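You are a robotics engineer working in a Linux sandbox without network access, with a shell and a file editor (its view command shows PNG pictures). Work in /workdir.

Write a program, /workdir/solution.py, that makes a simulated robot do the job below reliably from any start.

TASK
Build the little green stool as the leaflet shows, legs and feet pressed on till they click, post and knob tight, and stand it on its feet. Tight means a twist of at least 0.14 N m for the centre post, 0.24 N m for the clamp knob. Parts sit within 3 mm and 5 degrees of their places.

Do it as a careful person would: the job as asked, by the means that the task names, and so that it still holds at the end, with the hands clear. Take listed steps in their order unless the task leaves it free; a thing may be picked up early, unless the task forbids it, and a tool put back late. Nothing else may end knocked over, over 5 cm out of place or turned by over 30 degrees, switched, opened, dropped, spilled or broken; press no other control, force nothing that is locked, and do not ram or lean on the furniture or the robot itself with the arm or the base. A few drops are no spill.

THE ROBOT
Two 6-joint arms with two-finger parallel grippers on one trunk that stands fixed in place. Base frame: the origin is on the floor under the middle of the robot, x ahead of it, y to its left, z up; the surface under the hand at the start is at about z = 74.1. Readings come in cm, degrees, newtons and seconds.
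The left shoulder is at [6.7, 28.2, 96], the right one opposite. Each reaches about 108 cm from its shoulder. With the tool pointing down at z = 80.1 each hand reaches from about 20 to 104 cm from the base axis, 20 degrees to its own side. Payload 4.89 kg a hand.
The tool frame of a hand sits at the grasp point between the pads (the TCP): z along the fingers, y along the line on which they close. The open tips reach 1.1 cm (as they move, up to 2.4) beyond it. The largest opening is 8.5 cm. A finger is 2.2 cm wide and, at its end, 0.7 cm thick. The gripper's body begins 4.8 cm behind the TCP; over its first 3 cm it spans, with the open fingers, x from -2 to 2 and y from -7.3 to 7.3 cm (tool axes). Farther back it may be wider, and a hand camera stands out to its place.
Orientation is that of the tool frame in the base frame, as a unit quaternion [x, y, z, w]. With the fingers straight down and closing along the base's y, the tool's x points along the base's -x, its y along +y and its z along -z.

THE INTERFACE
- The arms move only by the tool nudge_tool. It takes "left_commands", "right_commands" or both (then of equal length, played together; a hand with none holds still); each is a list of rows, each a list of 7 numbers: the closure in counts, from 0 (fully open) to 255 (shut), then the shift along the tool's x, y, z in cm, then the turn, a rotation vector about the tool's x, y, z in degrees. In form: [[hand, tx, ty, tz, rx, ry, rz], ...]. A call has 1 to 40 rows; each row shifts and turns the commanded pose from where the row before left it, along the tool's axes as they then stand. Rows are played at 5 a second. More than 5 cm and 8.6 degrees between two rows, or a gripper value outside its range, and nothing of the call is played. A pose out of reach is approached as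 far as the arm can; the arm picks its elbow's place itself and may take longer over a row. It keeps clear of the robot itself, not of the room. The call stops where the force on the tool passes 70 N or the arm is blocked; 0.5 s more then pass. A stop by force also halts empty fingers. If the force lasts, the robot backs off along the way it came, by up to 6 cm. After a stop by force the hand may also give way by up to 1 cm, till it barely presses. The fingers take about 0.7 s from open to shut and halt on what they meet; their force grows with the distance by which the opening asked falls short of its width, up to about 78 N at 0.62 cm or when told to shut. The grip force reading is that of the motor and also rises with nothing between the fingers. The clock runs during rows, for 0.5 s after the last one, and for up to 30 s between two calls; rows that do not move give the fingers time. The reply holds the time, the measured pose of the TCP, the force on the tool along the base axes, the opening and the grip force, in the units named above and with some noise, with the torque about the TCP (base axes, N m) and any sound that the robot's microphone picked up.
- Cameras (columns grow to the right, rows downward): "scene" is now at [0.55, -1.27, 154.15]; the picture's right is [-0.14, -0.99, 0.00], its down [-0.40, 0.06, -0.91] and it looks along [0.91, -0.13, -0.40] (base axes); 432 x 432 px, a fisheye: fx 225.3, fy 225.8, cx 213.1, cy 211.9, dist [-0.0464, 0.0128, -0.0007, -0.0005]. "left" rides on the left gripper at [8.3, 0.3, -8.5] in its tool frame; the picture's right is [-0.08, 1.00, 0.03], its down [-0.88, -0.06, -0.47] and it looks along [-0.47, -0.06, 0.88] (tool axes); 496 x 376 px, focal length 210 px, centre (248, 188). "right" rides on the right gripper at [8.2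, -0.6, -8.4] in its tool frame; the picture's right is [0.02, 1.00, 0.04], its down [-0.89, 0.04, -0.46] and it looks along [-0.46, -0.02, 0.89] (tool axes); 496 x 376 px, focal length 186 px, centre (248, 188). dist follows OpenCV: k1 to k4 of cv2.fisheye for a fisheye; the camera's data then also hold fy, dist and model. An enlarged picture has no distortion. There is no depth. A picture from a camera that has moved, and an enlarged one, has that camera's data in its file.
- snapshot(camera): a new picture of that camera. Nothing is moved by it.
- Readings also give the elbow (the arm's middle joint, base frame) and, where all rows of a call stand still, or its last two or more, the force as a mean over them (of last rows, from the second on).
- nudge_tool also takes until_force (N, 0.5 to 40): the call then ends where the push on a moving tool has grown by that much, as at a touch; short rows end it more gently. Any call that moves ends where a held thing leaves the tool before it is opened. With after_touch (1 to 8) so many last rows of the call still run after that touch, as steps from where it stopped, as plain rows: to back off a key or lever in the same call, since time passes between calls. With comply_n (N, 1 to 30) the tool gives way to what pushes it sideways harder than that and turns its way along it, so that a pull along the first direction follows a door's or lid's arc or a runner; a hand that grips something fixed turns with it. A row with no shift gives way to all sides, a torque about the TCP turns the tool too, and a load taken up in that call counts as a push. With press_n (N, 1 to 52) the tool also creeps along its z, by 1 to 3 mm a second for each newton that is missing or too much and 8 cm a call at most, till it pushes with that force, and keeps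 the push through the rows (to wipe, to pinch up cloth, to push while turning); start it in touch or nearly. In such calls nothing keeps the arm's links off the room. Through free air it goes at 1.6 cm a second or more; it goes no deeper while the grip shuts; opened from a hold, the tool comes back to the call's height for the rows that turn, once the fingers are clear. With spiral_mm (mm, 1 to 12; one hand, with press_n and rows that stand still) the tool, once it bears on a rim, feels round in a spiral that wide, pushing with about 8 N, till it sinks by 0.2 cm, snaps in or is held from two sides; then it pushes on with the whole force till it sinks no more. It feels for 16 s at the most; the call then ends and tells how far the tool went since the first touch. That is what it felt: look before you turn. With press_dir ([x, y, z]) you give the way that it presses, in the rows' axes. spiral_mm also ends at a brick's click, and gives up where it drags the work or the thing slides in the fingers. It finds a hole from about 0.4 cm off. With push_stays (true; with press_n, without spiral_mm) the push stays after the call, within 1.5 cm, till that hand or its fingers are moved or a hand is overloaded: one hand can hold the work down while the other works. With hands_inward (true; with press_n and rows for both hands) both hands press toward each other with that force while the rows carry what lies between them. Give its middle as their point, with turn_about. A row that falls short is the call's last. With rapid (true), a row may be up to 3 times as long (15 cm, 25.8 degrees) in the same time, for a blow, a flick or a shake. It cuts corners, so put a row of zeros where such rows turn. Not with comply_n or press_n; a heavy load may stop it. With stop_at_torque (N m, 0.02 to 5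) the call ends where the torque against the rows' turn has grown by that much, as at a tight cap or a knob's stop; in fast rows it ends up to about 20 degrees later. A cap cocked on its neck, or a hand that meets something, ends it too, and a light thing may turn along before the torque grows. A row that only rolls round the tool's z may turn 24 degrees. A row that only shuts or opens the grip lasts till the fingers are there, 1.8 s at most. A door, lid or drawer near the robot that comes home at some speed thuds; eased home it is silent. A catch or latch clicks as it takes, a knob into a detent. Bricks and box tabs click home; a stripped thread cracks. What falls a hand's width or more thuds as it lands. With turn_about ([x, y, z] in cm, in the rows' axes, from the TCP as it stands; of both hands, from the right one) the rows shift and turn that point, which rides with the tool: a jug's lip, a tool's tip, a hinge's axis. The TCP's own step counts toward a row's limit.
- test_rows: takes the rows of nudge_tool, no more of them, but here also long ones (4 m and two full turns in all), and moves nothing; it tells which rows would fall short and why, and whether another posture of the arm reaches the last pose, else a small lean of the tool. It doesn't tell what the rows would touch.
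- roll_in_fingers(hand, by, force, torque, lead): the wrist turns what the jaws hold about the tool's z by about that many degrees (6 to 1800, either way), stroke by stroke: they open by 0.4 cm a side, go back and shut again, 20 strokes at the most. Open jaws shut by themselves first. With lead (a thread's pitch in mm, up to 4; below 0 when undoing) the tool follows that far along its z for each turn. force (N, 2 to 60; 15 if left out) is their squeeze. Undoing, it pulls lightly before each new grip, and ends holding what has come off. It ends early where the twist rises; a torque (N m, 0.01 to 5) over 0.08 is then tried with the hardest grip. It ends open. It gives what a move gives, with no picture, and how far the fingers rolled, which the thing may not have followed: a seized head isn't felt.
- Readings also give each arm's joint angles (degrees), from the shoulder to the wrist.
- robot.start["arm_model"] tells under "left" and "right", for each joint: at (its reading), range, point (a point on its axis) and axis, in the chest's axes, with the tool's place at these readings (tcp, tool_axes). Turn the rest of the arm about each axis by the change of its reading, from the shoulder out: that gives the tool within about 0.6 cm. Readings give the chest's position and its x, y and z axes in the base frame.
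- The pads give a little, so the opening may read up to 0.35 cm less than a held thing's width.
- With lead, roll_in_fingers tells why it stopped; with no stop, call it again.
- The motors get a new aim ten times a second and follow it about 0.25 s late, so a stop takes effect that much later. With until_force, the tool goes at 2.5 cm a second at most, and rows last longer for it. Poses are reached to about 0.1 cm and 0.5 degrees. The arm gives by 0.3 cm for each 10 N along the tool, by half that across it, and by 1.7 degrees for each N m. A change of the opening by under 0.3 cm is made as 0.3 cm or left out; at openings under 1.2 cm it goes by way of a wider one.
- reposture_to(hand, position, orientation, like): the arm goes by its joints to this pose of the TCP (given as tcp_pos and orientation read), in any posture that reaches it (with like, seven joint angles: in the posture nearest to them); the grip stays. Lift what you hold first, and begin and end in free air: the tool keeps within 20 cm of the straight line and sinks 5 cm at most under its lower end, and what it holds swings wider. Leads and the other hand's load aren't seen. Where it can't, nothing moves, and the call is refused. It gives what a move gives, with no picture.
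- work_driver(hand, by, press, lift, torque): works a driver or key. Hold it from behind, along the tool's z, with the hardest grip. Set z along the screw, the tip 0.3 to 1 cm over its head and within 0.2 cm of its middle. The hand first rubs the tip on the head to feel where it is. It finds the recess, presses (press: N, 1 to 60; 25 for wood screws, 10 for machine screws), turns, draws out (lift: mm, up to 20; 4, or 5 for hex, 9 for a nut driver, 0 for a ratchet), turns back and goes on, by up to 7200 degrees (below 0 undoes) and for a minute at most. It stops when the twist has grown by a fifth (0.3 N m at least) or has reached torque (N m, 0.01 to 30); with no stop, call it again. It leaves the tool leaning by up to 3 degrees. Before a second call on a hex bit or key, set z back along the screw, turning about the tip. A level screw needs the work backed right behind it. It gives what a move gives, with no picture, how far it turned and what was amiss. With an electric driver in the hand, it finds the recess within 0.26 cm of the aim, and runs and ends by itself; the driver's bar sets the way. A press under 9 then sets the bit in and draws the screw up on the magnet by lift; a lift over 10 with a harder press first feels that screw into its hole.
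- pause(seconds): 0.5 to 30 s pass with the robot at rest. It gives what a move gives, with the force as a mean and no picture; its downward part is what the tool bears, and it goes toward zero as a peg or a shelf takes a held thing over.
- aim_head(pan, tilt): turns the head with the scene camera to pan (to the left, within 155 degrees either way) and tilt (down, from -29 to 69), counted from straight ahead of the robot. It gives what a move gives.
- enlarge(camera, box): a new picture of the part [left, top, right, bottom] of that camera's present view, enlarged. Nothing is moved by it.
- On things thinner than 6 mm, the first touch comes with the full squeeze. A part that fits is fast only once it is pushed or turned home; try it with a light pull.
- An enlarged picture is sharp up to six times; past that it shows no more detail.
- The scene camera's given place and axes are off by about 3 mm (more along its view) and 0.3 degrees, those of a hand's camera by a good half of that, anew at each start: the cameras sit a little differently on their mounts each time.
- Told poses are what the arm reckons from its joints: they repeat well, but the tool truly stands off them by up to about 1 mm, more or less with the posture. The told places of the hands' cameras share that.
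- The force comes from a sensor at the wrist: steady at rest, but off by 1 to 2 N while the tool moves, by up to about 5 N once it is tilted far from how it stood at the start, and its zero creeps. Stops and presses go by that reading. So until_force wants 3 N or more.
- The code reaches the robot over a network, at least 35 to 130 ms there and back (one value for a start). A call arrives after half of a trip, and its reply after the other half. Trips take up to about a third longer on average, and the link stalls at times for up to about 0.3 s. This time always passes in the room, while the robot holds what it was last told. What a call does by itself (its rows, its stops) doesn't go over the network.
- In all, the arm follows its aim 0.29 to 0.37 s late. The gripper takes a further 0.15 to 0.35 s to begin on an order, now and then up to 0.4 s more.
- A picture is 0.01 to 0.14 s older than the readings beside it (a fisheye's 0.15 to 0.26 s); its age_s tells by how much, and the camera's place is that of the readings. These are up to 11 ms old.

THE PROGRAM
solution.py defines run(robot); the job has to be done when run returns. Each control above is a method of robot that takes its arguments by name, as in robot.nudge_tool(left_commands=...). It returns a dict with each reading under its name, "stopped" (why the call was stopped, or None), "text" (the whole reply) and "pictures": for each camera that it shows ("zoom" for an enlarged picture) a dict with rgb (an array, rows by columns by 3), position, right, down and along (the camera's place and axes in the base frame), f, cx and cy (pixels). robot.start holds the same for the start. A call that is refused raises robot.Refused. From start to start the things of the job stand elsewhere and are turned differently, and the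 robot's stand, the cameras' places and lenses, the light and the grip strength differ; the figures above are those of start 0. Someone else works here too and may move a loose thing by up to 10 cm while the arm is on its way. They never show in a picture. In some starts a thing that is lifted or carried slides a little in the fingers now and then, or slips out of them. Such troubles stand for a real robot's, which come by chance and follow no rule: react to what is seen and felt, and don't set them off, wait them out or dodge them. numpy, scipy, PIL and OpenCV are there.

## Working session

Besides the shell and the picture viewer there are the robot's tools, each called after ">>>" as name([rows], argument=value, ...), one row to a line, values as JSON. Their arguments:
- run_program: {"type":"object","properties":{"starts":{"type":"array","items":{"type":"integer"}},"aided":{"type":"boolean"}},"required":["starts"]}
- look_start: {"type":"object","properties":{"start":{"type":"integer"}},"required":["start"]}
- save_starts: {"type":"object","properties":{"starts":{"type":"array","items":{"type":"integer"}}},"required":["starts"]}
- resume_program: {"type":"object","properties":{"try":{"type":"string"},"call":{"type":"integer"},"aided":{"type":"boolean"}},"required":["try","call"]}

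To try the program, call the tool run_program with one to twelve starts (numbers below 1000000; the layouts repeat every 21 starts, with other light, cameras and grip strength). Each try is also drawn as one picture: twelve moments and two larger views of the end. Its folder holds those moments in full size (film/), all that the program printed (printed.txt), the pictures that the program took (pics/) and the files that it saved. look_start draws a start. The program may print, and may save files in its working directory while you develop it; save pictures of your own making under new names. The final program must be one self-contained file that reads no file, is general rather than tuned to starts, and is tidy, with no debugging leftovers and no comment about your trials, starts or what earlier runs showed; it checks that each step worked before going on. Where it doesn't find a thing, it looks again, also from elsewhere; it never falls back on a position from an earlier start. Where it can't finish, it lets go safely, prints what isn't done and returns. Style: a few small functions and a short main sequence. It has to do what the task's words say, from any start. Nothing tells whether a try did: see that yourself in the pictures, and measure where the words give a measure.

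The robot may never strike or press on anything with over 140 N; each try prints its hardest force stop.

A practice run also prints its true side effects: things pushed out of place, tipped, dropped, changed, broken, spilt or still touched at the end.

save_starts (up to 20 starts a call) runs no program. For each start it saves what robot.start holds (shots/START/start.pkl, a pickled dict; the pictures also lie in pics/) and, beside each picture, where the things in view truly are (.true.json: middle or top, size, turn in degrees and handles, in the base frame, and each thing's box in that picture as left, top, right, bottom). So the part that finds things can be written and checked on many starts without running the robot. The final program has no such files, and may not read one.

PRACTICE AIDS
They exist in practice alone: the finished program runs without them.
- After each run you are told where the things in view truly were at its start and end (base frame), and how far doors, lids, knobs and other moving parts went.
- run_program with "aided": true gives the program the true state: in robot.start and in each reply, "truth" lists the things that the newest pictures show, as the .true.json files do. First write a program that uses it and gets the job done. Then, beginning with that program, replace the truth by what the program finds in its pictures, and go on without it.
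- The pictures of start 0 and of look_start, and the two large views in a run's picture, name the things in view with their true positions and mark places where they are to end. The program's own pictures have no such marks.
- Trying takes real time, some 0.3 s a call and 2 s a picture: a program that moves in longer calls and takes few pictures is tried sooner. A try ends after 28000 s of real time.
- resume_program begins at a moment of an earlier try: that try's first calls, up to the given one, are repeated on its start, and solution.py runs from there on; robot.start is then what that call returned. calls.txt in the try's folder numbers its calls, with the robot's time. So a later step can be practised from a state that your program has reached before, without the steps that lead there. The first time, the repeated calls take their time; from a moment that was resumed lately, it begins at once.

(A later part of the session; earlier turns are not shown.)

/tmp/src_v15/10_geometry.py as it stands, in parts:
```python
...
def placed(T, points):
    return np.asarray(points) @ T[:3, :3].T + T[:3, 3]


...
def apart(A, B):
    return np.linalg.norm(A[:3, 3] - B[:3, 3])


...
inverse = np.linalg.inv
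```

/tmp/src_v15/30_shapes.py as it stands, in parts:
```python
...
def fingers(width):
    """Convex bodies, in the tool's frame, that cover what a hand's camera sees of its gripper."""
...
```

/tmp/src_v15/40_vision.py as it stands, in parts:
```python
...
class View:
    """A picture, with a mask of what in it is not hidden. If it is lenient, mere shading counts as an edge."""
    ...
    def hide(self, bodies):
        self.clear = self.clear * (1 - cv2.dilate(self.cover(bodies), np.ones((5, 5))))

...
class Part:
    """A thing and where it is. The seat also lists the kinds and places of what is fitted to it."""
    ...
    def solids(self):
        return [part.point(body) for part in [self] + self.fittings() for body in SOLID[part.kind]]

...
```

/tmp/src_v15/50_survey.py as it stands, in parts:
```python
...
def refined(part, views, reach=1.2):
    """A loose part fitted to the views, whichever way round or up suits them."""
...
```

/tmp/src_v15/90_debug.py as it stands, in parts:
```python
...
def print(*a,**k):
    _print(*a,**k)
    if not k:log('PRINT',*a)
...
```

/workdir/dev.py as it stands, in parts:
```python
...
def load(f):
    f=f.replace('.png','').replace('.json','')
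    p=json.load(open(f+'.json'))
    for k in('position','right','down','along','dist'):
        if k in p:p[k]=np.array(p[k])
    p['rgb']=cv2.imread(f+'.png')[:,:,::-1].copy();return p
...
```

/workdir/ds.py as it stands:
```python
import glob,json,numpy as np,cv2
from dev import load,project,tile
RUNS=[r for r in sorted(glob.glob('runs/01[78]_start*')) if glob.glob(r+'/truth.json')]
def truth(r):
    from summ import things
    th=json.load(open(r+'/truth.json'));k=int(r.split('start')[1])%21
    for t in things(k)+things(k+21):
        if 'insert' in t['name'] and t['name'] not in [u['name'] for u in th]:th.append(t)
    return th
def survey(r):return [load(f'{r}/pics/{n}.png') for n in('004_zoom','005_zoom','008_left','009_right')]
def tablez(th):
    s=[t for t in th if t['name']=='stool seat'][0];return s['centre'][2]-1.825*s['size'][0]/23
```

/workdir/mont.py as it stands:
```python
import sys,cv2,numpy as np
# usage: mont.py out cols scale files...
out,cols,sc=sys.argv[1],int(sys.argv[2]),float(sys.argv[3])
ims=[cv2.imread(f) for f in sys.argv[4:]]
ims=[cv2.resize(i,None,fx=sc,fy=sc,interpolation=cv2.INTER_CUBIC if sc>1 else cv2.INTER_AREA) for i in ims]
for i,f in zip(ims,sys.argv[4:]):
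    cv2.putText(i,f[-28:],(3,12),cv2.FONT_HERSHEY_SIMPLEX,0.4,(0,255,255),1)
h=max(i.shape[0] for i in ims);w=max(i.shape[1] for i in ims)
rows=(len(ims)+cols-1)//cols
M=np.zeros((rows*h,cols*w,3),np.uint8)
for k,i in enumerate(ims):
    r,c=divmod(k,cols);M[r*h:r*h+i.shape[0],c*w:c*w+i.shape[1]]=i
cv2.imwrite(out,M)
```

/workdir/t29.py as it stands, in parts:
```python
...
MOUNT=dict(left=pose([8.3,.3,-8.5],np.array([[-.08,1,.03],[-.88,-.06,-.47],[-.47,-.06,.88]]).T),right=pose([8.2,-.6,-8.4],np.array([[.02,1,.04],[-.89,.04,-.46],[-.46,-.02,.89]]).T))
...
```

```bash
cd /workdir && cat src/40_vision.py; cat t35.py; grep -n "leaflet\|tray\|block\|table=" src/30_shapes.py
```

```text
# ---------------------------------------------------------------- seeing

def nudged(T, change, about=(0, 0, 0)):
    """The pose, shifted and turned by six numbers in its own axes."""
    R = Rotation.from_rotvec(change[3:6], degrees=True).as_matrix()
    return T @ pose(change[:3] + about - R @ about, R)


def camera_pose(picture):
    return pose(picture['position'], np.stack([picture[k] for k in ('right', 'down', 'along')], axis=1))


class Camera:
    """A camera, and how far it truly sits from its told place."""

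    def __init__(self, rig, name, arm=None):
        self.rig, self.name, self.arm, self.error = rig, name, arm, np.zeros(6)
        self.doubt = np.array([0.3, 0.3, 0.5, 0.3, 0.3, 0.3]) * (0.55 if arm else 1)
        self.lens = rig.call('snapshot', camera=name)['pictures'][name]
        self.mount = inverse(self.carrier()) @ camera_pose(self.lens)

    def carrier(self):
        return self.arm.pose if self.arm else np.eye(4)

    def look(self, hidden=(), point=None, radius=None):
        """A new view, with the arms and these parts hidden: all that the camera sees, or enlarged round a point."""
        if point is None:
            picture = self.rig.call('snapshot', camera=self.name)['pictures'][self.name]
        else:
            picture = self.rig.call('enlarge', camera=self.name, box=self.window(point, radius))['pictures']['zoom']
        view, bodies = View(picture, self), [body for part in hidden for body in part.bodies()]
        for arm in self.rig.arms:
            hand = [placed(arm.pose, body) for body in fingers(arm.reading('opening'))]
            if arm is self.arm:
                view.hide(hand)
            else:
                bodies += hand + [ball[:3] + ball[3] * BALL for ball in arm.balls(arm.pose, OPEN) if ball[3] > 2]
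        view.hide([body for body in bodies if placed(inverse(view.told), body)[:, 2].min() > 2])
        return view

    def window(self, point, radius):
        lens, size = self.lens, np.array(self.lens['rgb'].shape[1::-1])
        ray = placed(inverse(self.carrier() @ self.mount), point)
        depth = max(ray[2], 1)
        if lens.get('model') == 'fisheye':
            depth = np.linalg.norm(ray) * np.sinc(angle(ray, Z) / 180)
        half = size / 2 * np.clip(2 * radius * lens['f'] / depth / size.min(), 0.2, 1)
        middle = np.clip(lens['f'] * ray[:2] / depth + (lens['cx'], lens['cy']), half, size - half)
        return [int(round(v)) for v in (*(middle - half), *(middle + half))]


class View:
    """A picture, with a mask of what in it is not hidden. If it is lenient, mere shading counts as an edge."""

    lenient = False

    def __init__(self, picture, camera):
        self.camera, self.told = camera, camera_pose(picture)
        self.focal, self.centre = picture['f'], np.array([picture['cx'], picture['cy']]) - 0.5
        self.rgb = cv2.GaussianBlur(np.asarray(picture['rgb'], 'f4'), (0, 0), 0.8)
        self.clear = np.ones(self.rgb.shape[:2], 'f4')

    def project(self, points, error=None):
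        T = nudged(self.told, self.camera.error if error is None else error)
        rays = (points - T[:3, 3]) @ T[:3, :3]
        return self.centre + self.focal * rays[..., :2] / np.maximum(rays[..., 2:], 0.5)

    def sample(self, image, pixels):
        return cv2.remap(image, pixels.astype('f4'), None, cv2.INTER_LINEAR)

    def cover(self, bodies):
        mask = np.zeros(self.clear.shape, 'f4')
        for body in bodies:
            cv2.fillConvexPoly(mask, cv2.convexHull(np.int32(8 * self.project(body))), 1, shift=3)
        return mask

    def hide(self, bodies):
        self.clear = self.clear * (1 - cv2.dilate(self.cover(bodies), np.ones((5, 5))))

    def outline(self, bodies, clear):
        """Points on the bodies' common outline that the view shows, and its normals there."""
        points, normals = [], []
        for body in bodies:
            pixels = self.project(body)
            ring = cv2.convexHull(pixels.astype('f4'), returnPoints=False)[:, 0]
            ring = np.append(ring, ring[0])
            sides = np.diff(pixels[ring], axis=0)
            along = np.append(0, np.cumsum(np.linalg.norm(sides, axis=1)))
            at = np.linspace(0, along[-1], int(np.clip(along[-1] / 4, 12, 240)), endpoint=False)
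            points.append(np.stack([np.interp(at, along, c) for c in body[ring].T], axis=1))
            normals.append(unit(sides[np.searchsorted(along, at, 'right') - 1])[:, ::-1] * (1, -1))
        points, normals = np.vstack(points), np.vstack(normals)
        near = self.project(points)[:, None] + normals[:, None] * np.array([[3], [-3]])
        shown = (self.sample(self.cover(bodies), near)[:, 0] < 0.1) & (self.sample(clear, near).min(1) > 0.9)
        return points[shown], normals[shown]

    def edges(self, part, reach):
        """Seeks the outline within reach: its points and normals, the edges found, and their weights."""
        clear = self.clear * (1 - self.cover(part.trim()))
        points, normals = self.outline(part.bodies(), clear)
        if not len(points):
            return points, normals, normals, np.zeros(0)
        pixels, each = self.project(points), np.arange(len(points))
        span = int(np.clip(reach * self.focal / np.linalg.norm(points.mean(0) - self.told[:3, 3]), 3, 60))
        steps = np.arange(-span - 3, span + 4)
        line = pixels[:, None] + normals[:, None] * steps[:, None]
        rgb, clear = self.sample(self.rgb, line), self.sample(clear, line) > 0.99
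        colour = np.log(rgb + 8)
        jump = (colour[:, :-6] + colour[:, 1:-5] - colour[:, 5:-1] - colour[:, 6:]) / 2
        tint = unit(jump) if self.lenient else np.broadcast_to(TINT[part.kind], jump.shape)
        drop = (jump * tint).sum(2) * clear[:, :-6] * clear[:, 6:]
        lengths = np.linalg.norm(rgb[:, 2:] - rgb[:, :-2], axis=2)[:, 2:-2]
        best = (lengths ** 0.3 * np.clip(drop, 0, 1.5) * np.exp(-0.5 * (steps[3:-3] / span) ** 2)).argmax(1)
        near = rgb[each[:, None], best[:, None] + np.arange(7)]
        level = (near * tint[each, best, None] / (near[:, -1:] + 8)).sum(2)
        falls = np.maximum(-np.diff(level, axis=1), 1e-6) ** 2
        offset = steps[best + 3] + falls @ np.arange(-2.5, 3) / falls.sum(1)
        return points, normals, pixels + normals * offset[:, None], np.clip(4 * drop[each, best] - 0.8, 0, 1)


class Part:
    """A thing and where it is. The seat also lists the kinds and places of what is fitted to it."""

    def __init__(self, kind, T, scale, fitted=()):
        self.kind, self.pose, self.scale, self.fitted, self.quality = kind, T, scale, fitted, 0.0

    @property
    def axis(self):
        return self.pose[:3, 2]

    @property
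    def upright(self):
        return abs(self.axis[2]) > 0.75

    @property
    def middle(self):
        return self.point(Z * LENGTH[self.kind] / 2)

    @property
    def centre(self):
        """The middle of the thing together with what is fitted to it."""
        return self.point(Z * max([LENGTH[self.kind]] + [at[2] + LENGTH[kind] for kind, at in self.fitted]) / 2)

    @property
    def due(self):
        """The kind that is to be fitted next."""
        return next(filter(self.vacant, STEPS), None)

    def point(self, local):
        return placed(self.pose, self.scale * np.asarray(local))

    def place(self, at):
        return pose(self.point(at), self.pose[:3, :3])

    def vacant(self, kind):
        return [at for at in STEPS[kind] if (kind, at) not in self.fitted]

    def fittings(self):
        return [Part(kind, self.place(at), self.scale) for kind, at in self.fitted]

    def bodies(self):
        """The bodies that show in its colour."""
        legs = [part for part in self.fittings() if part.kind == 'leg']
        top = [self.point(SEAT_TOP)] if legs and self.axis[2] < 0.5 else []
        return [part.point(body) for part in [self] + legs for body in SHAPE[part.kind]] + top

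    def trim(self):
        """The bodies of other colours that are fitted to it."""
        return [body for part in self.fittings() if part.kind != 'leg' for body in part.solids()]

    def solids(self):
        return [part.point(body) for part in [self] + self.fittings() for body in SOLID[part.kind]]

    def at(self, T):
        return Part(self.kind, T, self.scale, self.fitted)

    def carried(self, T):
        return self.at(T @ self.pose)

    def reversed(self):
        return self.at(self.pose @ pose(Z * LENGTH[self.kind] * self.scale, turn(X, 180)))

    def changed(self, change):
        about = Z * LENGTH[self.kind] / 2 * self.scale
        return Part(self.kind, nudged(self.pose, change, about), self.scale + change[6], self.fitted)


def fit(part, views, doubt, reach=1.0, calibrate=False):
    """The part, moved till its outline lies on the views' edges.

    doubt tells how far off its shifts and turns may be, in its own axes. With calibrate,
    the part's size and the cameras' errors are found too.
    """
    cameras = list({view.camera: None for view in views}) if calibrate else []
    doubt = np.concatenate([doubt, [0.03 * calibrate]] + [camera.doubt for camera in cameras])
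    state = np.concatenate([np.zeros(7)] + [camera.error / camera.doubt for camera in cameras])
    free = np.eye(len(state))[doubt > 0]

    def misses(state):
        change = state * doubt
        guess, errors = part.changed(change), dict(zip(cameras, change[7:].reshape(-1, 6)))
        return np.concatenate([
            ((view.project(guess.point(local), errors.get(view.camera)) - found) * normals).sum(1) / blur
            for view, local, normals, found, blur in matches])

    for span in np.geomspace(reach, 0.2, 6):
        guess, matches, weights = part.changed(state * doubt), [], []
        for view in views:
            points, normals, found, weight = view.edges(guess, span)
            blur = 0.6 + 0.04 * view.focal / np.linalg.norm(guess.middle - view.told[:3, 3])
            matches.append((view, placed(inverse(guess.pose), points) / guess.scale, normals, found, blur))
            weights.extend(weight)
        for _ in range(2):
            miss = misses(state)
            trust = 0.3 * np.array(weights) / (1 + (miss * 0.15 / span) ** 2) ** 2
            J = np.stack([misses(state + 1e-3 * step) - miss for step in free]) / 1e-3
            state = state - np.linalg.solve(J * trust @ J.T + np.eye(len(J)), J * trust @ miss + free @ state) @ free
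        for camera, error in zip(cameras, (state * doubt)[7:].reshape(-1, 6)):
            camera.error = error
    result = part.changed(state * doubt)
    result.quality = np.sum(weights * np.exp(-(misses(state) / 1.5) ** 2)) / max(len(weights), 30)
    return result

# surveys after calibration: ask for one part too many, list what is found in the table's side margins
from t29 import *
def surveys(r):
    L=open(r+'/log.txt').read().splitlines()
    shots=[(int(m[1]),m[2]) for l in L for m in [re.match(r'  #(\d+) (?:enlarge|snapshot) (\w+)',l)] if m]
    pics=sorted([f for f in glob.glob(r+'/pics/*.png') if '/000_' not in f],key=lambda f:int(os.path.basename(f).split('_')[0]))
    if len(pics)!=len(shots):return
    for i,l in enumerate(L):
        if l.startswith('SURVEY'):
            n=int(re.match(r'  #(\d+)',L[i-1])[1]);fs=[f for f in sorted(glob.glob(r+'/state*.pkl')) if int(f[-8:-4])>=n]
            if not fs or int(fs[0][-8:-4])>n+16 or n<35:continue
            d=pickle.load(open(fs[0],'rb'));views=[]
            for c,p in [(c,p) for (k,c),p in zip(shots,pics) if k<=n][-4:]:
                class C:error=d['err'][('scene','left','right').index(c)]
                v=View(load(p[:-4]),C);views.append(v)
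                if c!='scene':
                    v.hide([placed(v.told@inverse(MOUNT[c]),b) for b in fingers(8.5)]);v.clear=cv2.erode(v.clear,np.ones((15,15)))
            yield n,d,views
if __name__=='__main__':
  cnt=0
  for r in sorted(glob.glob(sys.argv[1])):
    for n,d,views in surveys(r):
        fixed=[Part(*p) for p in d['fixed']];seat=Part(*d['seat']);S=Survey(views,d['table'],seat.scale);cnt+=1
        S.hide([seat,fixed[0]]+seat.fittings()+[Part(*p) for p in d['loose']])
        for kind in ('post','foot'):
            for p in S.find(kind,1,fixed+[seat]):print(r[14:],n,kind,p.middle.round(1),placed(inverse(fixed[1].pose),p.middle)[:2].round(0),'q%.2f'%p.quality,flush=True)
  print(cnt)
22:TINT = dict(seat=GREEN, post=WHITE, leg=GREEN, brace=WHITE, knob=ORANGE, foot=BLACK, leaflet=WHITE, block=DARK)
32:    leaflet=[np.array([(0, -21, 0), (0, 21, 0), (15, 21, 25.9), (15, -21, 25.9)])],
33:    table=[np.array([(0, -62.5, 0), (0, 62.5, 0), (82, 62.5, 0), (82, -62.5, 0)])],
34:    tray=[np.insert(CORNERS * (13.8, 12.9), 2, 0.6, axis=1)],
35:    block=[lathe((1.55, 3.1), at=[c]) for c in CORNERS * (4.1, 4.8)])
45:    leaflet=[np.vstack([SHAPE['leaflet'][0], box((-0.5, 18), (-21, 21), (0,))])],
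46:    table=[box((-25, 90), (-90, 90), (-9, 0))],
47:    tray=[box((-13.8, 13.8), (-12.9, 12.9), (0, 0.8))] + [box((-3, 12.5), (y - 1, y + 1), (0, 1.4)) for y in (-9, 9)],
48:    block=[box((-7.2, 7.2), (-8.1, 8.1), (0, 3.1)), box((-17.7, 9.1), (-10.6, 10.6), (0, 0.75)),
51:LENGTH = dict(dict.fromkeys(SOLID, 0), seat=3.65, post=6.6, leg=14.4, brace=1.15, knob=1.8, foot=2.2, block=3.1)
52:# The leaflet's steps: where on the seat the lower ends of the parts belong.
```

```bash
cd /workdir && cat t29.py | head -30; ls -d runs/0{5[1-9],7[2-5]}_start* | wc -l; sed -n '/^def choose_spot/,$p' src/60_planning.py
```

```text
from vt import *
import pickle,re,os,vt
MOUNT=dict(left=pose([8.3,.3,-8.5],np.array([[-.08,1,.03],[-.88,-.06,-.47],[-.47,-.06,.88]]).T),right=pose([8.2,-.6,-8.4],np.array([[.02,1,.04],[-.89,.04,-.46],[-.46,-.02,.89]]).T))
def survey_of(r):
    fs=sorted(glob.glob(r+'/state*.pkl'))
    if len(fs)<2 or 'state0004' not in fs[0]:return
    for f in fs:
        d=pickle.load(open(f,'rb'))
        if d['calibrated']:break
    else:return
    n=int(f[-8:-4]);L=open(r+'/log.txt').read().splitlines()
    shots=[(int(m[1]),m[2]) for l in L for m in [re.match(r'  #(\d+) (?:enlarge|snapshot) (\w+)',l)] if m]
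    pics=[f for f in sorted(glob.glob(r+'/pics/*.png')) if '/000_' not in f]
    if len(pics)!=len(shots):return
    sel=[(c,p) for (k,c),p in zip(shots,pics) if k<=n][-4:];views=[]
    for c,p in sel:
        class C:error=d['err'][('scene','left','right').index(c)]
        v=View(load(p[:-4]),C);views.append(v)
        if c!='scene':
            for _ in range(1):v.hide([placed(v.told@inverse(MOUNT[c]),b) for b in fingers(8.5)])
            v.clear=cv2.erode(v.clear,np.ones((15,15)))
    return d,views
if __name__=='__main__':
  old=likeness
  def new(colour,tint):
    if tint is DARK:return ramp(cv2.morphologyEx(colour@tint,cv2.MORPH_TOPHAT,np.ones((31,31))),0.3,0.8)
    return old(colour,tint)
  for r in sorted(glob.glob(sys.argv[1])):
    s=survey_of(r)
    if not s:continue
120
def choose_spot(arm, held, start, others):
    """The pose of the tool that sets its load down, as near to upright as can be and in good reach.

    What belongs too far off for this arm is left where the other one gets at it.
    """
    landing, options, (left, right) = Landing(others), [], arm.rig.arms
    relay = all(np.hypot(*(seat.point(at) - arm.base)[:2]) > 85
                for seat in others if seat.kind == 'seat' for at in seat.vacant(held.kind))
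    crosswise = 52 < angle(held.axis, -Z) < (149 if held.kind in RODS else 142)
    lying = held.kind != 'brace' and (crosswise or abs(held.axis[1]) > 0.1)
    up = unit(held.axis * held.axis[2] - Z) if lying else -held.axis * np.sign(held.axis[2])
    width = WIDTH[held.kind] + SLACK

    def hindrance(T, back=5):
        sprawl = ramp(abs(arm.posture(T)[1][0, 1]), 58, 90)  # The room beside the table is not known.
        return 10 * sprawl + landing.arm_cost(arm, [moved(T, Z), moved(T, 5 * Z), backed(T, back)], width)

    def surcharge(T):
        return hindrance(T) + min((hindrance(again, 11) for again in regrasps(held.carried(T))), default=0)

    for askew, yaw in itertools.product((0, 0.5, 1.2) if up[2] > -0.9 else (0,), range(0, 360, 10)):
        axes = turn(Z, yaw) @ frame(up - askew * Z, X).T
        part = landing.put(held.carried(pose(axes=axes)), (0, 0))
        shoulders = [(0.4, arm.base), (0.4 * relay, arm.other.base)]
        if held.kind == 'seat':
            shoulders = [(0.25, left.base)] + [(0.4, right.base - socket) for socket in SOCKETS @ part.pose[:3, :2].T]
        toll = sum(weight * np.maximum(landing.distance(shoulder) - 84, 0) for weight, shoulder in shoulders)
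        toll += landing.distance(held.carried(start).centre) / 50 + angle(axes[:, 0], start[:3, 0]) / 150
        options += [(cost + 12 * askew, moved(part.pose @ inverse(held.pose), [*spot, 0]))
                    for cost, spot in landing.places(part, toll)]
    return cheapest(options, surcharge, f'set the {held.kind} down')[0]


def choose_meeting(giver, second, seat, others):
    """The giver's pose for a hand-over beside the seat, with both hands leaning inward alike."""
    landing, leaflet = Landing(others), Obstacles([part for part in others if part.kind == 'leaflet'])
    own = frame(Z + second[:3, 2], Z - second[:3, 2])
    middle = pose(axes=frame(-Z, -giver.side * Y) @ own.T) @ pose(-second[:3, 3] / 2)
    away = landing.distance(seat.middle)
    cost = (3 * ramp(away, 23, 12) + 3 * ramp(landing.inland, 22, 6) + 0.5 * ramp(landing.free, 5, 0)
            + (away + landing.distance(giver.pose[:3, 3]) + np.abs(landing.SPOTS[..., 1])) / 80)
    options = [(cost[i, j], moved(middle, [*landing.SPOTS[i, j], landing.height])) for i, j in np.argwhere(cost < 5)]

    def surcharge(T):
        return sum(leaflet.arm_cost(arm, [moved(grasp, 9 * Z), backed(moved(grasp, 26 * Z), 9)], 5)
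                   for arm, grasp in ((giver, T), (giver.other, giver.other.unwound(T @ second))))

    return cheapest(options[::5], surcharge, 'bring the hands together')[0]


def rolling(stool, side):
    """The stool in six stages as it rolls onto its feet, about the two that are not on this side."""
    pivot, axis = stool.point(15.45 * Z - side * (10.05, 7.55, 0)), np.cross(Z, stool.axis)
    return [stool.carried(pose(pivot, turn(axis, a)) @ pose(-pivot)) for a in np.linspace(0, angle(stool.axis, -Z), 6)]


def guiding(rolled, grip):
    """The tool's poses along a roll. From the fourth stage on the stool tips by itself, and the hand turns no more."""
    poses = [stage.pose @ grip for stage in rolled]
    return poses[:4] + [pose(T[:3, 3], poses[3][:3, :3]) for T in poses[4:]]


def stool_grips(stool, side):
    """Poses on the stool in which a hand takes it from this side: by a leg while it is upside down, else by the rim."""
    if stool.upright:
        return [backed(pose(np.array([*socket, 5.9]) * stool.scale, frame(-side - 0.577 * Z, Z)), 1.1)
                for socket in SOCKETS if socket @ side[:2] > 0]
    rim = (side * (11.4, 8.9, 0) + 1.1 * Z) * stool.scale
    return [pose(rim, turn(Z, slant) @ frame(-side, way * np.cross(side, Z)))
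            for slant in (0, 25, -25) for way in (1, -1)]


def choose_quarter_turn(arms, stool, others):
    """How to lay the stool on its side, or to get it from there onto its feet.

    Returns an arm, its grip, and the stages through which it carries the stool and then rolls it.
    """
    landing, options, up, shares = Landing(others), [], stool.pose[2, :3], np.linspace(0, 1, 13)
    sides, tilt = ((Y, -Y), 0.096) if stool.upright else ([np.round(up)], 0.47)

    def course(turning, rolled, shift, lift):
        return ([stage.carried(pose(share * shift + lift * Z)) for share, stage in zip(shares, turning)],
                [stage.carried(pose(shift)) for stage in rolled])

    def surcharge(arm, grip, *plan):
        carried, rolled = course(*plan)
        poses = [stage.pose @ grip for stage in [stool, *carried]] + guiding(rolled, grip)
        cost = landing.arm_cost(arm, [backed(poses[-1], 5), *poses[::-1], backed(poses[0], 5)], 5)
        return cost if cost == np.inf else cost + landing.cost(
            np.insert(np.vstack([body[::5] for stage in carried for body in stage.solids()]), 3, 0.8, axis=1))

    for side, yaw in itertools.product(sides, range(-150, 151, 30)):
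        axis, size = np.cross(side - tilt * Z, up), angle(side - tilt * Z, up)
        axes = [turn(Z, share * yaw) @ stool.pose[:3, :3] @ turn(axis, share * size) for share in shares]
        turning = [landing.put(stool.at(pose(axes=R)), stool.centre[:2]) for R in axes]
        rolled = turning[-1:] if stool.upright else rolling(turning[-1], side)
        holds = list(itertools.product(arms, stool_grips(stool, side), (2, 5)))
        remote = np.minimum(*(landing.distance(arm.base + 7 * rolled[-1].axis) for arm in arms))
        toll = landing.distance(stool.centre) / 15 + 3 * ramp(remote, 80, 95) * stool.upright
        options += [(cost + abs(yaw) / 100 + lift / 2 + angle(grip[:3, 2], -side) / 50, arm, grip, turning, rolled,
                     np.append(spot - rolled[-1].centre[:2], 0), lift)
                    for cost, spot in landing.places(rolled[-1], toll) if cost < 10 for arm, grip, lift in holds]
    arm, grip, *plan = cheapest(options, surcharge, 'turn the stool over')
    return arm, grip, *course(*plan)
```

```bash
cd /workdir && cat vt.py; cat > t36.py <<'E'
# do the surroundings move? first and last overview of each run
from t29 import *
import json,time
def overviews(r):
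    pics=sorted([f for f in glob.glob(r+'/pics/*.png') if '/000_' not in f],key=lambda f:int(os.path.basename(f).split('_')[0]))
    k=[f.split('_')[-1][0] for f in pics];out=[]
    for i in range(len(pics)-3):
        if ''.join(k[i:i+4])=='zzlr' and all(json.load(open(p[:-4]+'.json'))['position'][2]>145 for p in pics[i:i+2]):out.append(pics[i:i+4])
    return out
def views_of(ps,err=None):
    views=[]
    for c,p in zip(('scene','scene','left','right'),ps):
        class C:error=np.zeros(6) if err is None else err[('scene','left','right').index(c)]
        v=View(load(p[:-4]),C);views.append(v)
        if c!='scene':
            v.hide([placed(v.told@inverse(MOUNT[c]),b) for b in fingers(8.5)]);v.clear=cv2.erode(v.clear,np.ones((15,15)))
    return views
def calibrated(r):
    for f in sorted(glob.glob(r+'/state*.pkl')):
        d=pickle.load(open(f,'rb'))
        if d['calibrated']:return d
if __name__=='__main__':
  n=0
  for r in sorted(sum((glob.glob(g) for g in sys.argv[1:]),[])):
    o=overviews(r)
    if len(o)<5 or not os.path.exists(r+'/state0004.pkl'):continue
    d=calibrated(r);fixed=[Part(*p) for p in d['fixed']];n+=1
    last=Part(*pickle.load(open(sorted(glob.glob(r+'/state*.pkl'))[-1],'rb'))['seat'])
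    s='';bad=False
    for p in fixed:
        if p.kind in('leaflet','block'):
            res=[]
            for ps,seat in ((o[2],Part(*d['seat'])),(o[-1],last)):
                vs=views_of(ps,d['err'])
                for v in vs:v.hide(seat.solids())
                res.append(refined(p,vs,1.2))
            s+=' %s q%.2f>%.2f d%.1f'%(p.kind,res[0].quality,res[1].quality,apart(res[0].pose,res[1].pose))
            bad|=res[1].quality<0.75*res[0].quality or apart(res[0].pose,res[1].pose)>0.5
    if bad or n<4:print(r[5:],s,flush=True)
  print(n)
E
python t36.py 'runs/05[1-5]_*' > /tmp/a1 & python t36.py 'runs/05[6-8]_*' 'runs/072_*' > /tmp/a2; wait; cat /tmp/a1 /tmp/a2
```

```text
import glob,json,sys,time
exec(''.join(open(f).read() for f in sorted(glob.glob('src/[1-8]*.py'))))
from ds import RUNS,truth,tablez,load,tile
np.set_printoptions(precision=2,suppress=True,linewidth=220)
NAMES={'stool leg':'leg','centre post':'post','clamp knob':'knob','rubber foot':'foot','cross brace':'brace','stool seat':'seat'}
class Cam:
    def __init__(s,r,name):
        s.name=name;s.arm=name!='scene';s.error=np.zeros(6);s.doubt=np.array([.3,.3,.5,.3,.3,.3])*(.55 if s.arm else 1)
        if s.arm:
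            import re
            l=[x for x in open(r+'/log.txt') if x.startswith('  #7 ')][0];p=eval(re.search(name[0].upper()+r'\d+ (\[.*?\])',l)[1]);sd=1 if name=='left' else -1
            s.mount=inverse(pose(p,frame([0,sd*np.sin(.42),-np.cos(.42)],sd*Y)))@camera_pose(load(r+'/pics/'+('008_left' if sd>0 else '009_right')))
    def view(s,f,w=8.5):
        v=View(load(f),s)
        if s.arm:v.hide([placed(v.told@inverse(s.mount),b) for b in fingers(w)])
        return v
def dataset(r):
    C={n:Cam(r,n) for n in('scene','left','right')};P=[f for f in sorted(glob.glob(r+'/pics/*.png')) if '/000_' not in f][1:]
    sv=[C['scene'].view(P[0]),C['scene'].view(P[1]),C['left'].view(P[3]),C['right'].view(P[4])]
    cal=[C['right' if 'right' in f else 'left'].view(f) for f in P[5:10]]
    idx=json.load(open(r+'/index.json'))[5:] if glob.glob(r+'/index.json') else []
    th=truth(r);seat=[t for t in th if t['name']=='stool seat'][0]
    close=[([t for t in th if t['centre']==c][0],[C['left' if c[1]>seat['centre'][1] else 'right'].view(f,5.2) for f in P[10+2*i:12+2*i]]) for i,(n,c,_) in enumerate(idx)]
    return C,sv,cal,close,th,seat
def draw(v,parts,mask=True):
    im=np.clip(v.rgb[:,:,::-1]*1.3,0,255).astype('u1').copy()
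    if mask:cv2.drawContours(im,cv2.findContours((v.clear<.5).astype('u1'),cv2.RETR_LIST,1)[0],-1,(255,255,0),1)
    for p in parts:
        for u in v.project(v.outline(p.bodies(),v.clear)[0]):cv2.circle(im,tuple(np.int32(u*8+4)),4,(255,0,255),-1,shift=3)
    return im
051_start71  leaflet q0.62>0.49 d0.1 block q0.67>0.81 d0.0
051_start72  leaflet q0.65>0.55 d0.0
051_start73  leaflet q0.73>0.63 d0.0 block q0.72>0.75 d0.0
051_start74  leaflet q0.69>0.57 d0.4 block q0.82>0.81 d0.9
053_start90  leaflet q0.64>0.62 d1.6 block q0.79>0.77 d0.0
053_start96  leaflet q0.59>0.40 d0.7 block q0.65>0.65 d1.5
055_start85  leaflet q0.77>0.49 d0.1 block q0.79>0.82 d0.1
36
056_start101  leaflet q0.79>0.73 d0.1 block q0.92>0.89 d0.1
056_start102  leaflet q0.76>0.67 d0.1 block q0.74>0.74 d0.2
056_start104  leaflet q0.78>0.73 d0.0 block q0.81>0.83 d0.0
056_start105  leaflet q0.45>0.32 d0.4 block q0.60>0.72 d0.1
056_start106  leaflet q0.54>0.41 d0.0 block q0.76>0.76 d0.0
056_start108  leaflet q0.86>0.62 d0.1 block q0.83>0.84 d0.1
056_start110  leaflet q0.80>0.80 d0.0 block q0.81>0.80 d0.6
056_start111  leaflet q0.84>0.17 d1.9 block q0.77>0.78 d0.8
057_start116  leaflet q0.52>0.35 d0.2 block q0.80>0.82 d0.0
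057_start118  leaflet q0.43>0.29 d0.1 block q0.73>0.86 d0.0
057_start122  leaflet q0.59>0.40 d0.1 block q0.87>0.89 d0.0
058_start125  leaflet q0.86>0.79 d0.0 block q0.84>0.80 d0.8
072_start151  leaflet q0.64>0.57 d0.2 block q0.89>0.90 d0.7
072_start153  leaflet q0.71>0.14 d1.3 block q0.70>0.70 d0.7
072_start155  leaflet q0.42>0.26 d0.3 block q0.69>0.82 d0.0
072_start159  leaflet q0.54>0.56 d1.0 block q0.85>0.87 d0.0
072_start160  leaflet q0.54>0.34 d0.0 block q0.67>0.76 d0.1
48
```

```bash
cd /workdir && python - <<'E'
from t36 import *
fs=[]
for r in ('056_start111','072_start153','053_start90','053_start96'):
    o=overviews('runs/'+r);print(r,len(o),[x[0].split('/')[-1][:3] for x in o])
    fs+=[o[2][0],o[2][1],o[-1][0],o[-1][1]]
P='runs/075_start174/pics/%s_zoom.png'
fs+=[P%k for k in ('202','225','244','246')]
os.system('python mont.py /tmp/m.png 4 0.65 '+' '.join(fs))
E
```

```text
056_start111 6 ['006', '029', '044', '306', '638', '662']
072_start153 7 ['006', '029', '044', '091', '558', '686', '710']
053_start90 6 ['006', '029', '041', '336', '661', '680']
053_start96 13 ['006', '030', '044', '439', '529', '540', '552', '563', '575', '586', '736', '821', '840']
```

View /tmp/m.png

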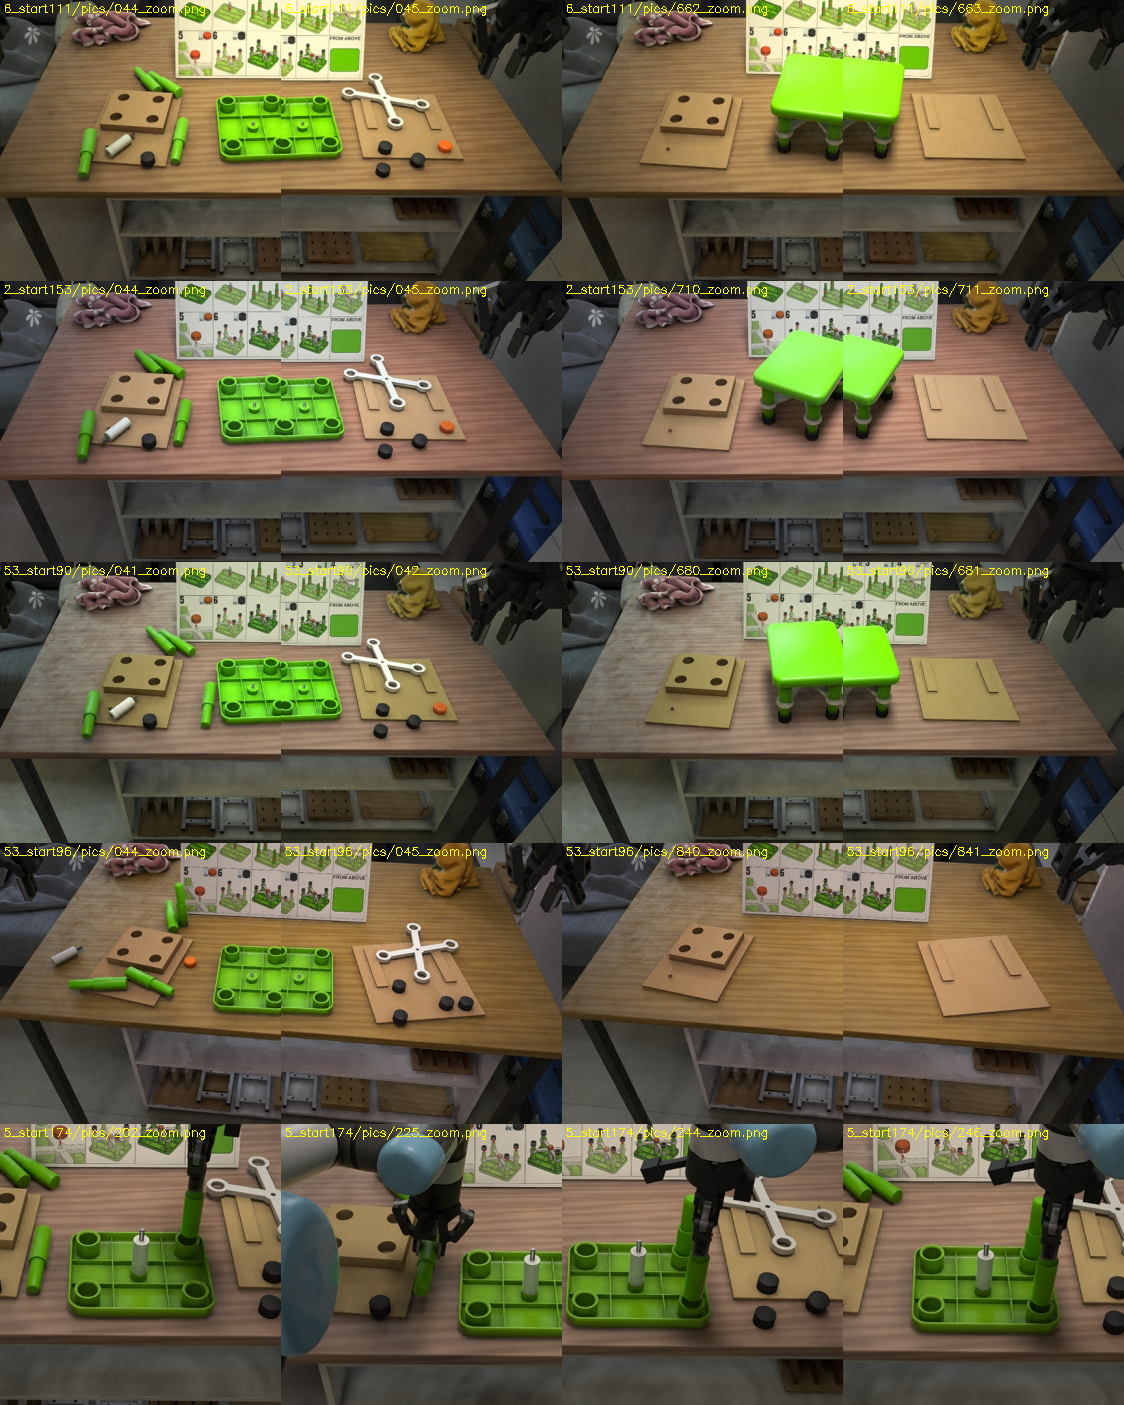

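```bash
cd /workdir && cat c.sh; awk '/== .*leg/{n++} n>=1' runs/072_start153/log.txt | grep -n "==\|PICK\|pick" | head -30 | cut -c1-170; ls runs/075_start174/pics | grep png | awk -F_ '$1>=246 && $1<=335' | tr '\n' ' '; cat src/90_debug.py | head -70
```

```text
sed -e "s/'turn_about': \[[^]]*\],\? \?//" -e 's/  */ /g' -e 's/(right hand)//;s/(left hand)//' -e 's/the force on the tool changed by as much as was asked/touch/' -e 's/the torque grew by the amount asked/torque/' -e "s/'//g" | grep -v 'enlarge\|snapshot' | cut -c1-${1:-200}
1:== mount leg real 303
2:== pick real 303
21:== hand_over real 325
38:== line_up real 347
55:== mount leg real 371
56:== pick real 371
75:== hand_over real 391
92:== line_up real 414
109:== mount leg real 443
110:== pick real 443
129:== hand_over real 463
146:== line_up real 488
163:== mount leg real 514
164:== pick real 514
183:== set_down real 538
188:== pick real 548
206:== hand_over real 564
223:== line_up real 586
241:== mount brace real 614
242:== pick real 614
261:== line_up real 629
276:== mount knob real 651
277:== pick real 651
295:== line_up real 667
318:== tighten knob real 725
376:== mount foot real 953
377:== pick real 953
397:== line_up real 968
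412:== push_top real 1027
421:== mount foot real 1043
246_zoom.png 258_zoom.png 260_zoom.png 268_zoom.png 269_zoom.png 273_zoom.png 274_zoom.png 275_zoom.png 283_zoom.png 284_zoom.png 287_zoom.png 288_zoom.png 289_right.png 290_zoom.png 301_zoom.png 303_zoom.png 308_zoom.png 309_zoom.png 311_left.png 312_right.png 315_zoom.png 317_zoom.png 326_zoom.png 327_zoom.png 330_zoom.png 331_zoom.png 332_zoom.png 
import time as _time
_LOG = open('log.txt', 'w')
np.set_printoptions(precision=2, suppress=True, linewidth=220)
def log(*a): print(*a, file=_LOG, flush=True)
_call = Rig.call
_T0 = _time.time()
def _logged(s, name, **k):
    s.n = getattr(s, 'n', 0) + 1
    try:r = _call(s, name, **k)
    except Failed:
        log('  #%d'%s.n,'FAILED',*[s.state[h+x] for h in('left','right') for x in('_tcp_pos','_opening','_gripper_force')]);raise
    extra = [l for l in r['text'].split('\n') if l and not l.startswith(('t:', 'left_', 'right_', 'left joints', 'right joints', 'chest', 'head pan'))]
    if name in ('snapshot', 'enlarge'):
        log('  #%d' % s.n, name, k['camera'])
    else:
        hs = [h for h in ('left', 'right') if h + '_commands' in k or k.get('hand') == h]
        log('  #%d' % s.n, 't%.0f' % r.get('t', 0), {a: b for a, b in k.items() if 'commands' not in a and a != 'press_dir'} or '',
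            *[f"{h[0].upper()}{len(k.get(h+'_commands',[]))} {r[h+'_tcp_pos']} F{r[h+'_contact_force']} Mz{r[h+'_moment'][2]} op{r[h+'_opening']}/{r[h+'_gripper_force']:.0f} q7={r[h+'_joint angles'][6]:.0f}" for h in hs],
            *[e[:160].split('; the commanded')[0] for e in extra])
    return r
Rig.call = _logged
_NAMES={'leg':'stool leg','post':'centre post','knob':'clamp knob','foot':'rubber foot','brace':'cross brace','seat':'stool seat'}
_TH={}
_l2=Rig.call
def _keep(s,name,**k):
    r=_l2(s,name,**k)
    if name in('snapshot','enlarge'):
        th=r.get('truth') or [];th=th['things'] if isinstance(th,dict) else th
        _TH.setdefault('l',[]).extend(th)
    else:_TH['l']=[]
    return r
Rig.call=_keep
def _err(p):
    m=p.middle+p.axis*1.15*p.scale*(p.kind=='post');ts=[t for t in _TH.get('l',[]) if t['name']==_NAMES.get(p.kind)]
    s=f'{p.kind} {p.middle} ax{p.axis} q{p.quality:.2f}'
    if ts:
        t=min(ts,key=lambda t:np.linalg.norm(m-t['centre']));s+=f" ERR{m-t['centre']} tilt{angle(p.axis,Z):.0f}/{t['tilt']}"
        if p.kind in('seat','brace'):s+=f" yaw{(heading(p.pose[:3,0])-t['yaw']+90)%180-90:.1f}"
    return s
def _wrap(owner,name,after=None):
    f=owner[name] if isinstance(owner,dict) else getattr(owner,name)
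    def w(*a,**k):
        if not after:log('==',name,*[x for x in a if isinstance(x,str)],'real %.0f'%(_time.time()-_T0))
        r=f(*a,**k)
        if after:after(r,*a)
        return r
    if isinstance(owner,dict):owner[name]=w
    else:setattr(owner,name,w)
_G=globals();_LF=[None]
for _n in 'mount pick set_down hand_over line_up quarter_turn free_hands tighten push_top'.split():_wrap(_G,_n)
def _draw(r,p,views,*a):_LF[0]=(r,views)
_wrap(_G,'fit',_draw)
def _save(b,tag,parts,views):
    ims=[]
    for v in views:
        im=np.clip(v.rgb[:,:,::-1]*1.2,0,255).astype('u1').copy()
        cv2.drawContours(im,cv2.findContours((v.clear<.5).astype('u1'),cv2.RETR_LIST,1)[0],-1,(255,255,0),1)
        for p in parts:
            for u in v.project(v.outline(p.bodies(),v.clear)[0]):cv2.circle(im,tuple(np.int32(u*8+4)),6,(255,0,255),-1,shift=3)
        ims.append(cv2.resize(im,(im.shape[1]*376//im.shape[0],376)))
    cv2.imwrite(f'v{b.rig.n:04d}_{tag}.jpg',np.hstack(ims))
_rl0=Bench.review_load
def _rl1(b,arm,*a):
    h=arm.held;_rl0(b,arm,*a)
    if h.kind=='post':_pk.dump(dict(views=[(v.told,v.focal,v.centre,v.rgb.astype('f2'),v.clear.astype('u1'),v.camera.error) for v in _LF[0][1]],before=_pp(h),after=_pp(arm.held),T=arm.pose),open('held%04d.pkl'%b.rig.n,'wb'))
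Bench.review_load=_rl1
def _rl(r,b,arm,*a):
    log('LOAD',_err(_LF[0][0]),'held',arm.held.pose[:3,3],arm.held.axis);_save(b,'load',[_LF[0][0]],_LF[0][1])
_wrap(Bench,'review_load',_rl)
```

```bash
cd /workdir && P=runs/075_start174/pics; python mont.py /tmp/m.png 4 0.65 $(ls $P/*.png | awk -F'[/_]' '$5>=250 && $5<=312' | head -20)
```

```text
(no output)
```

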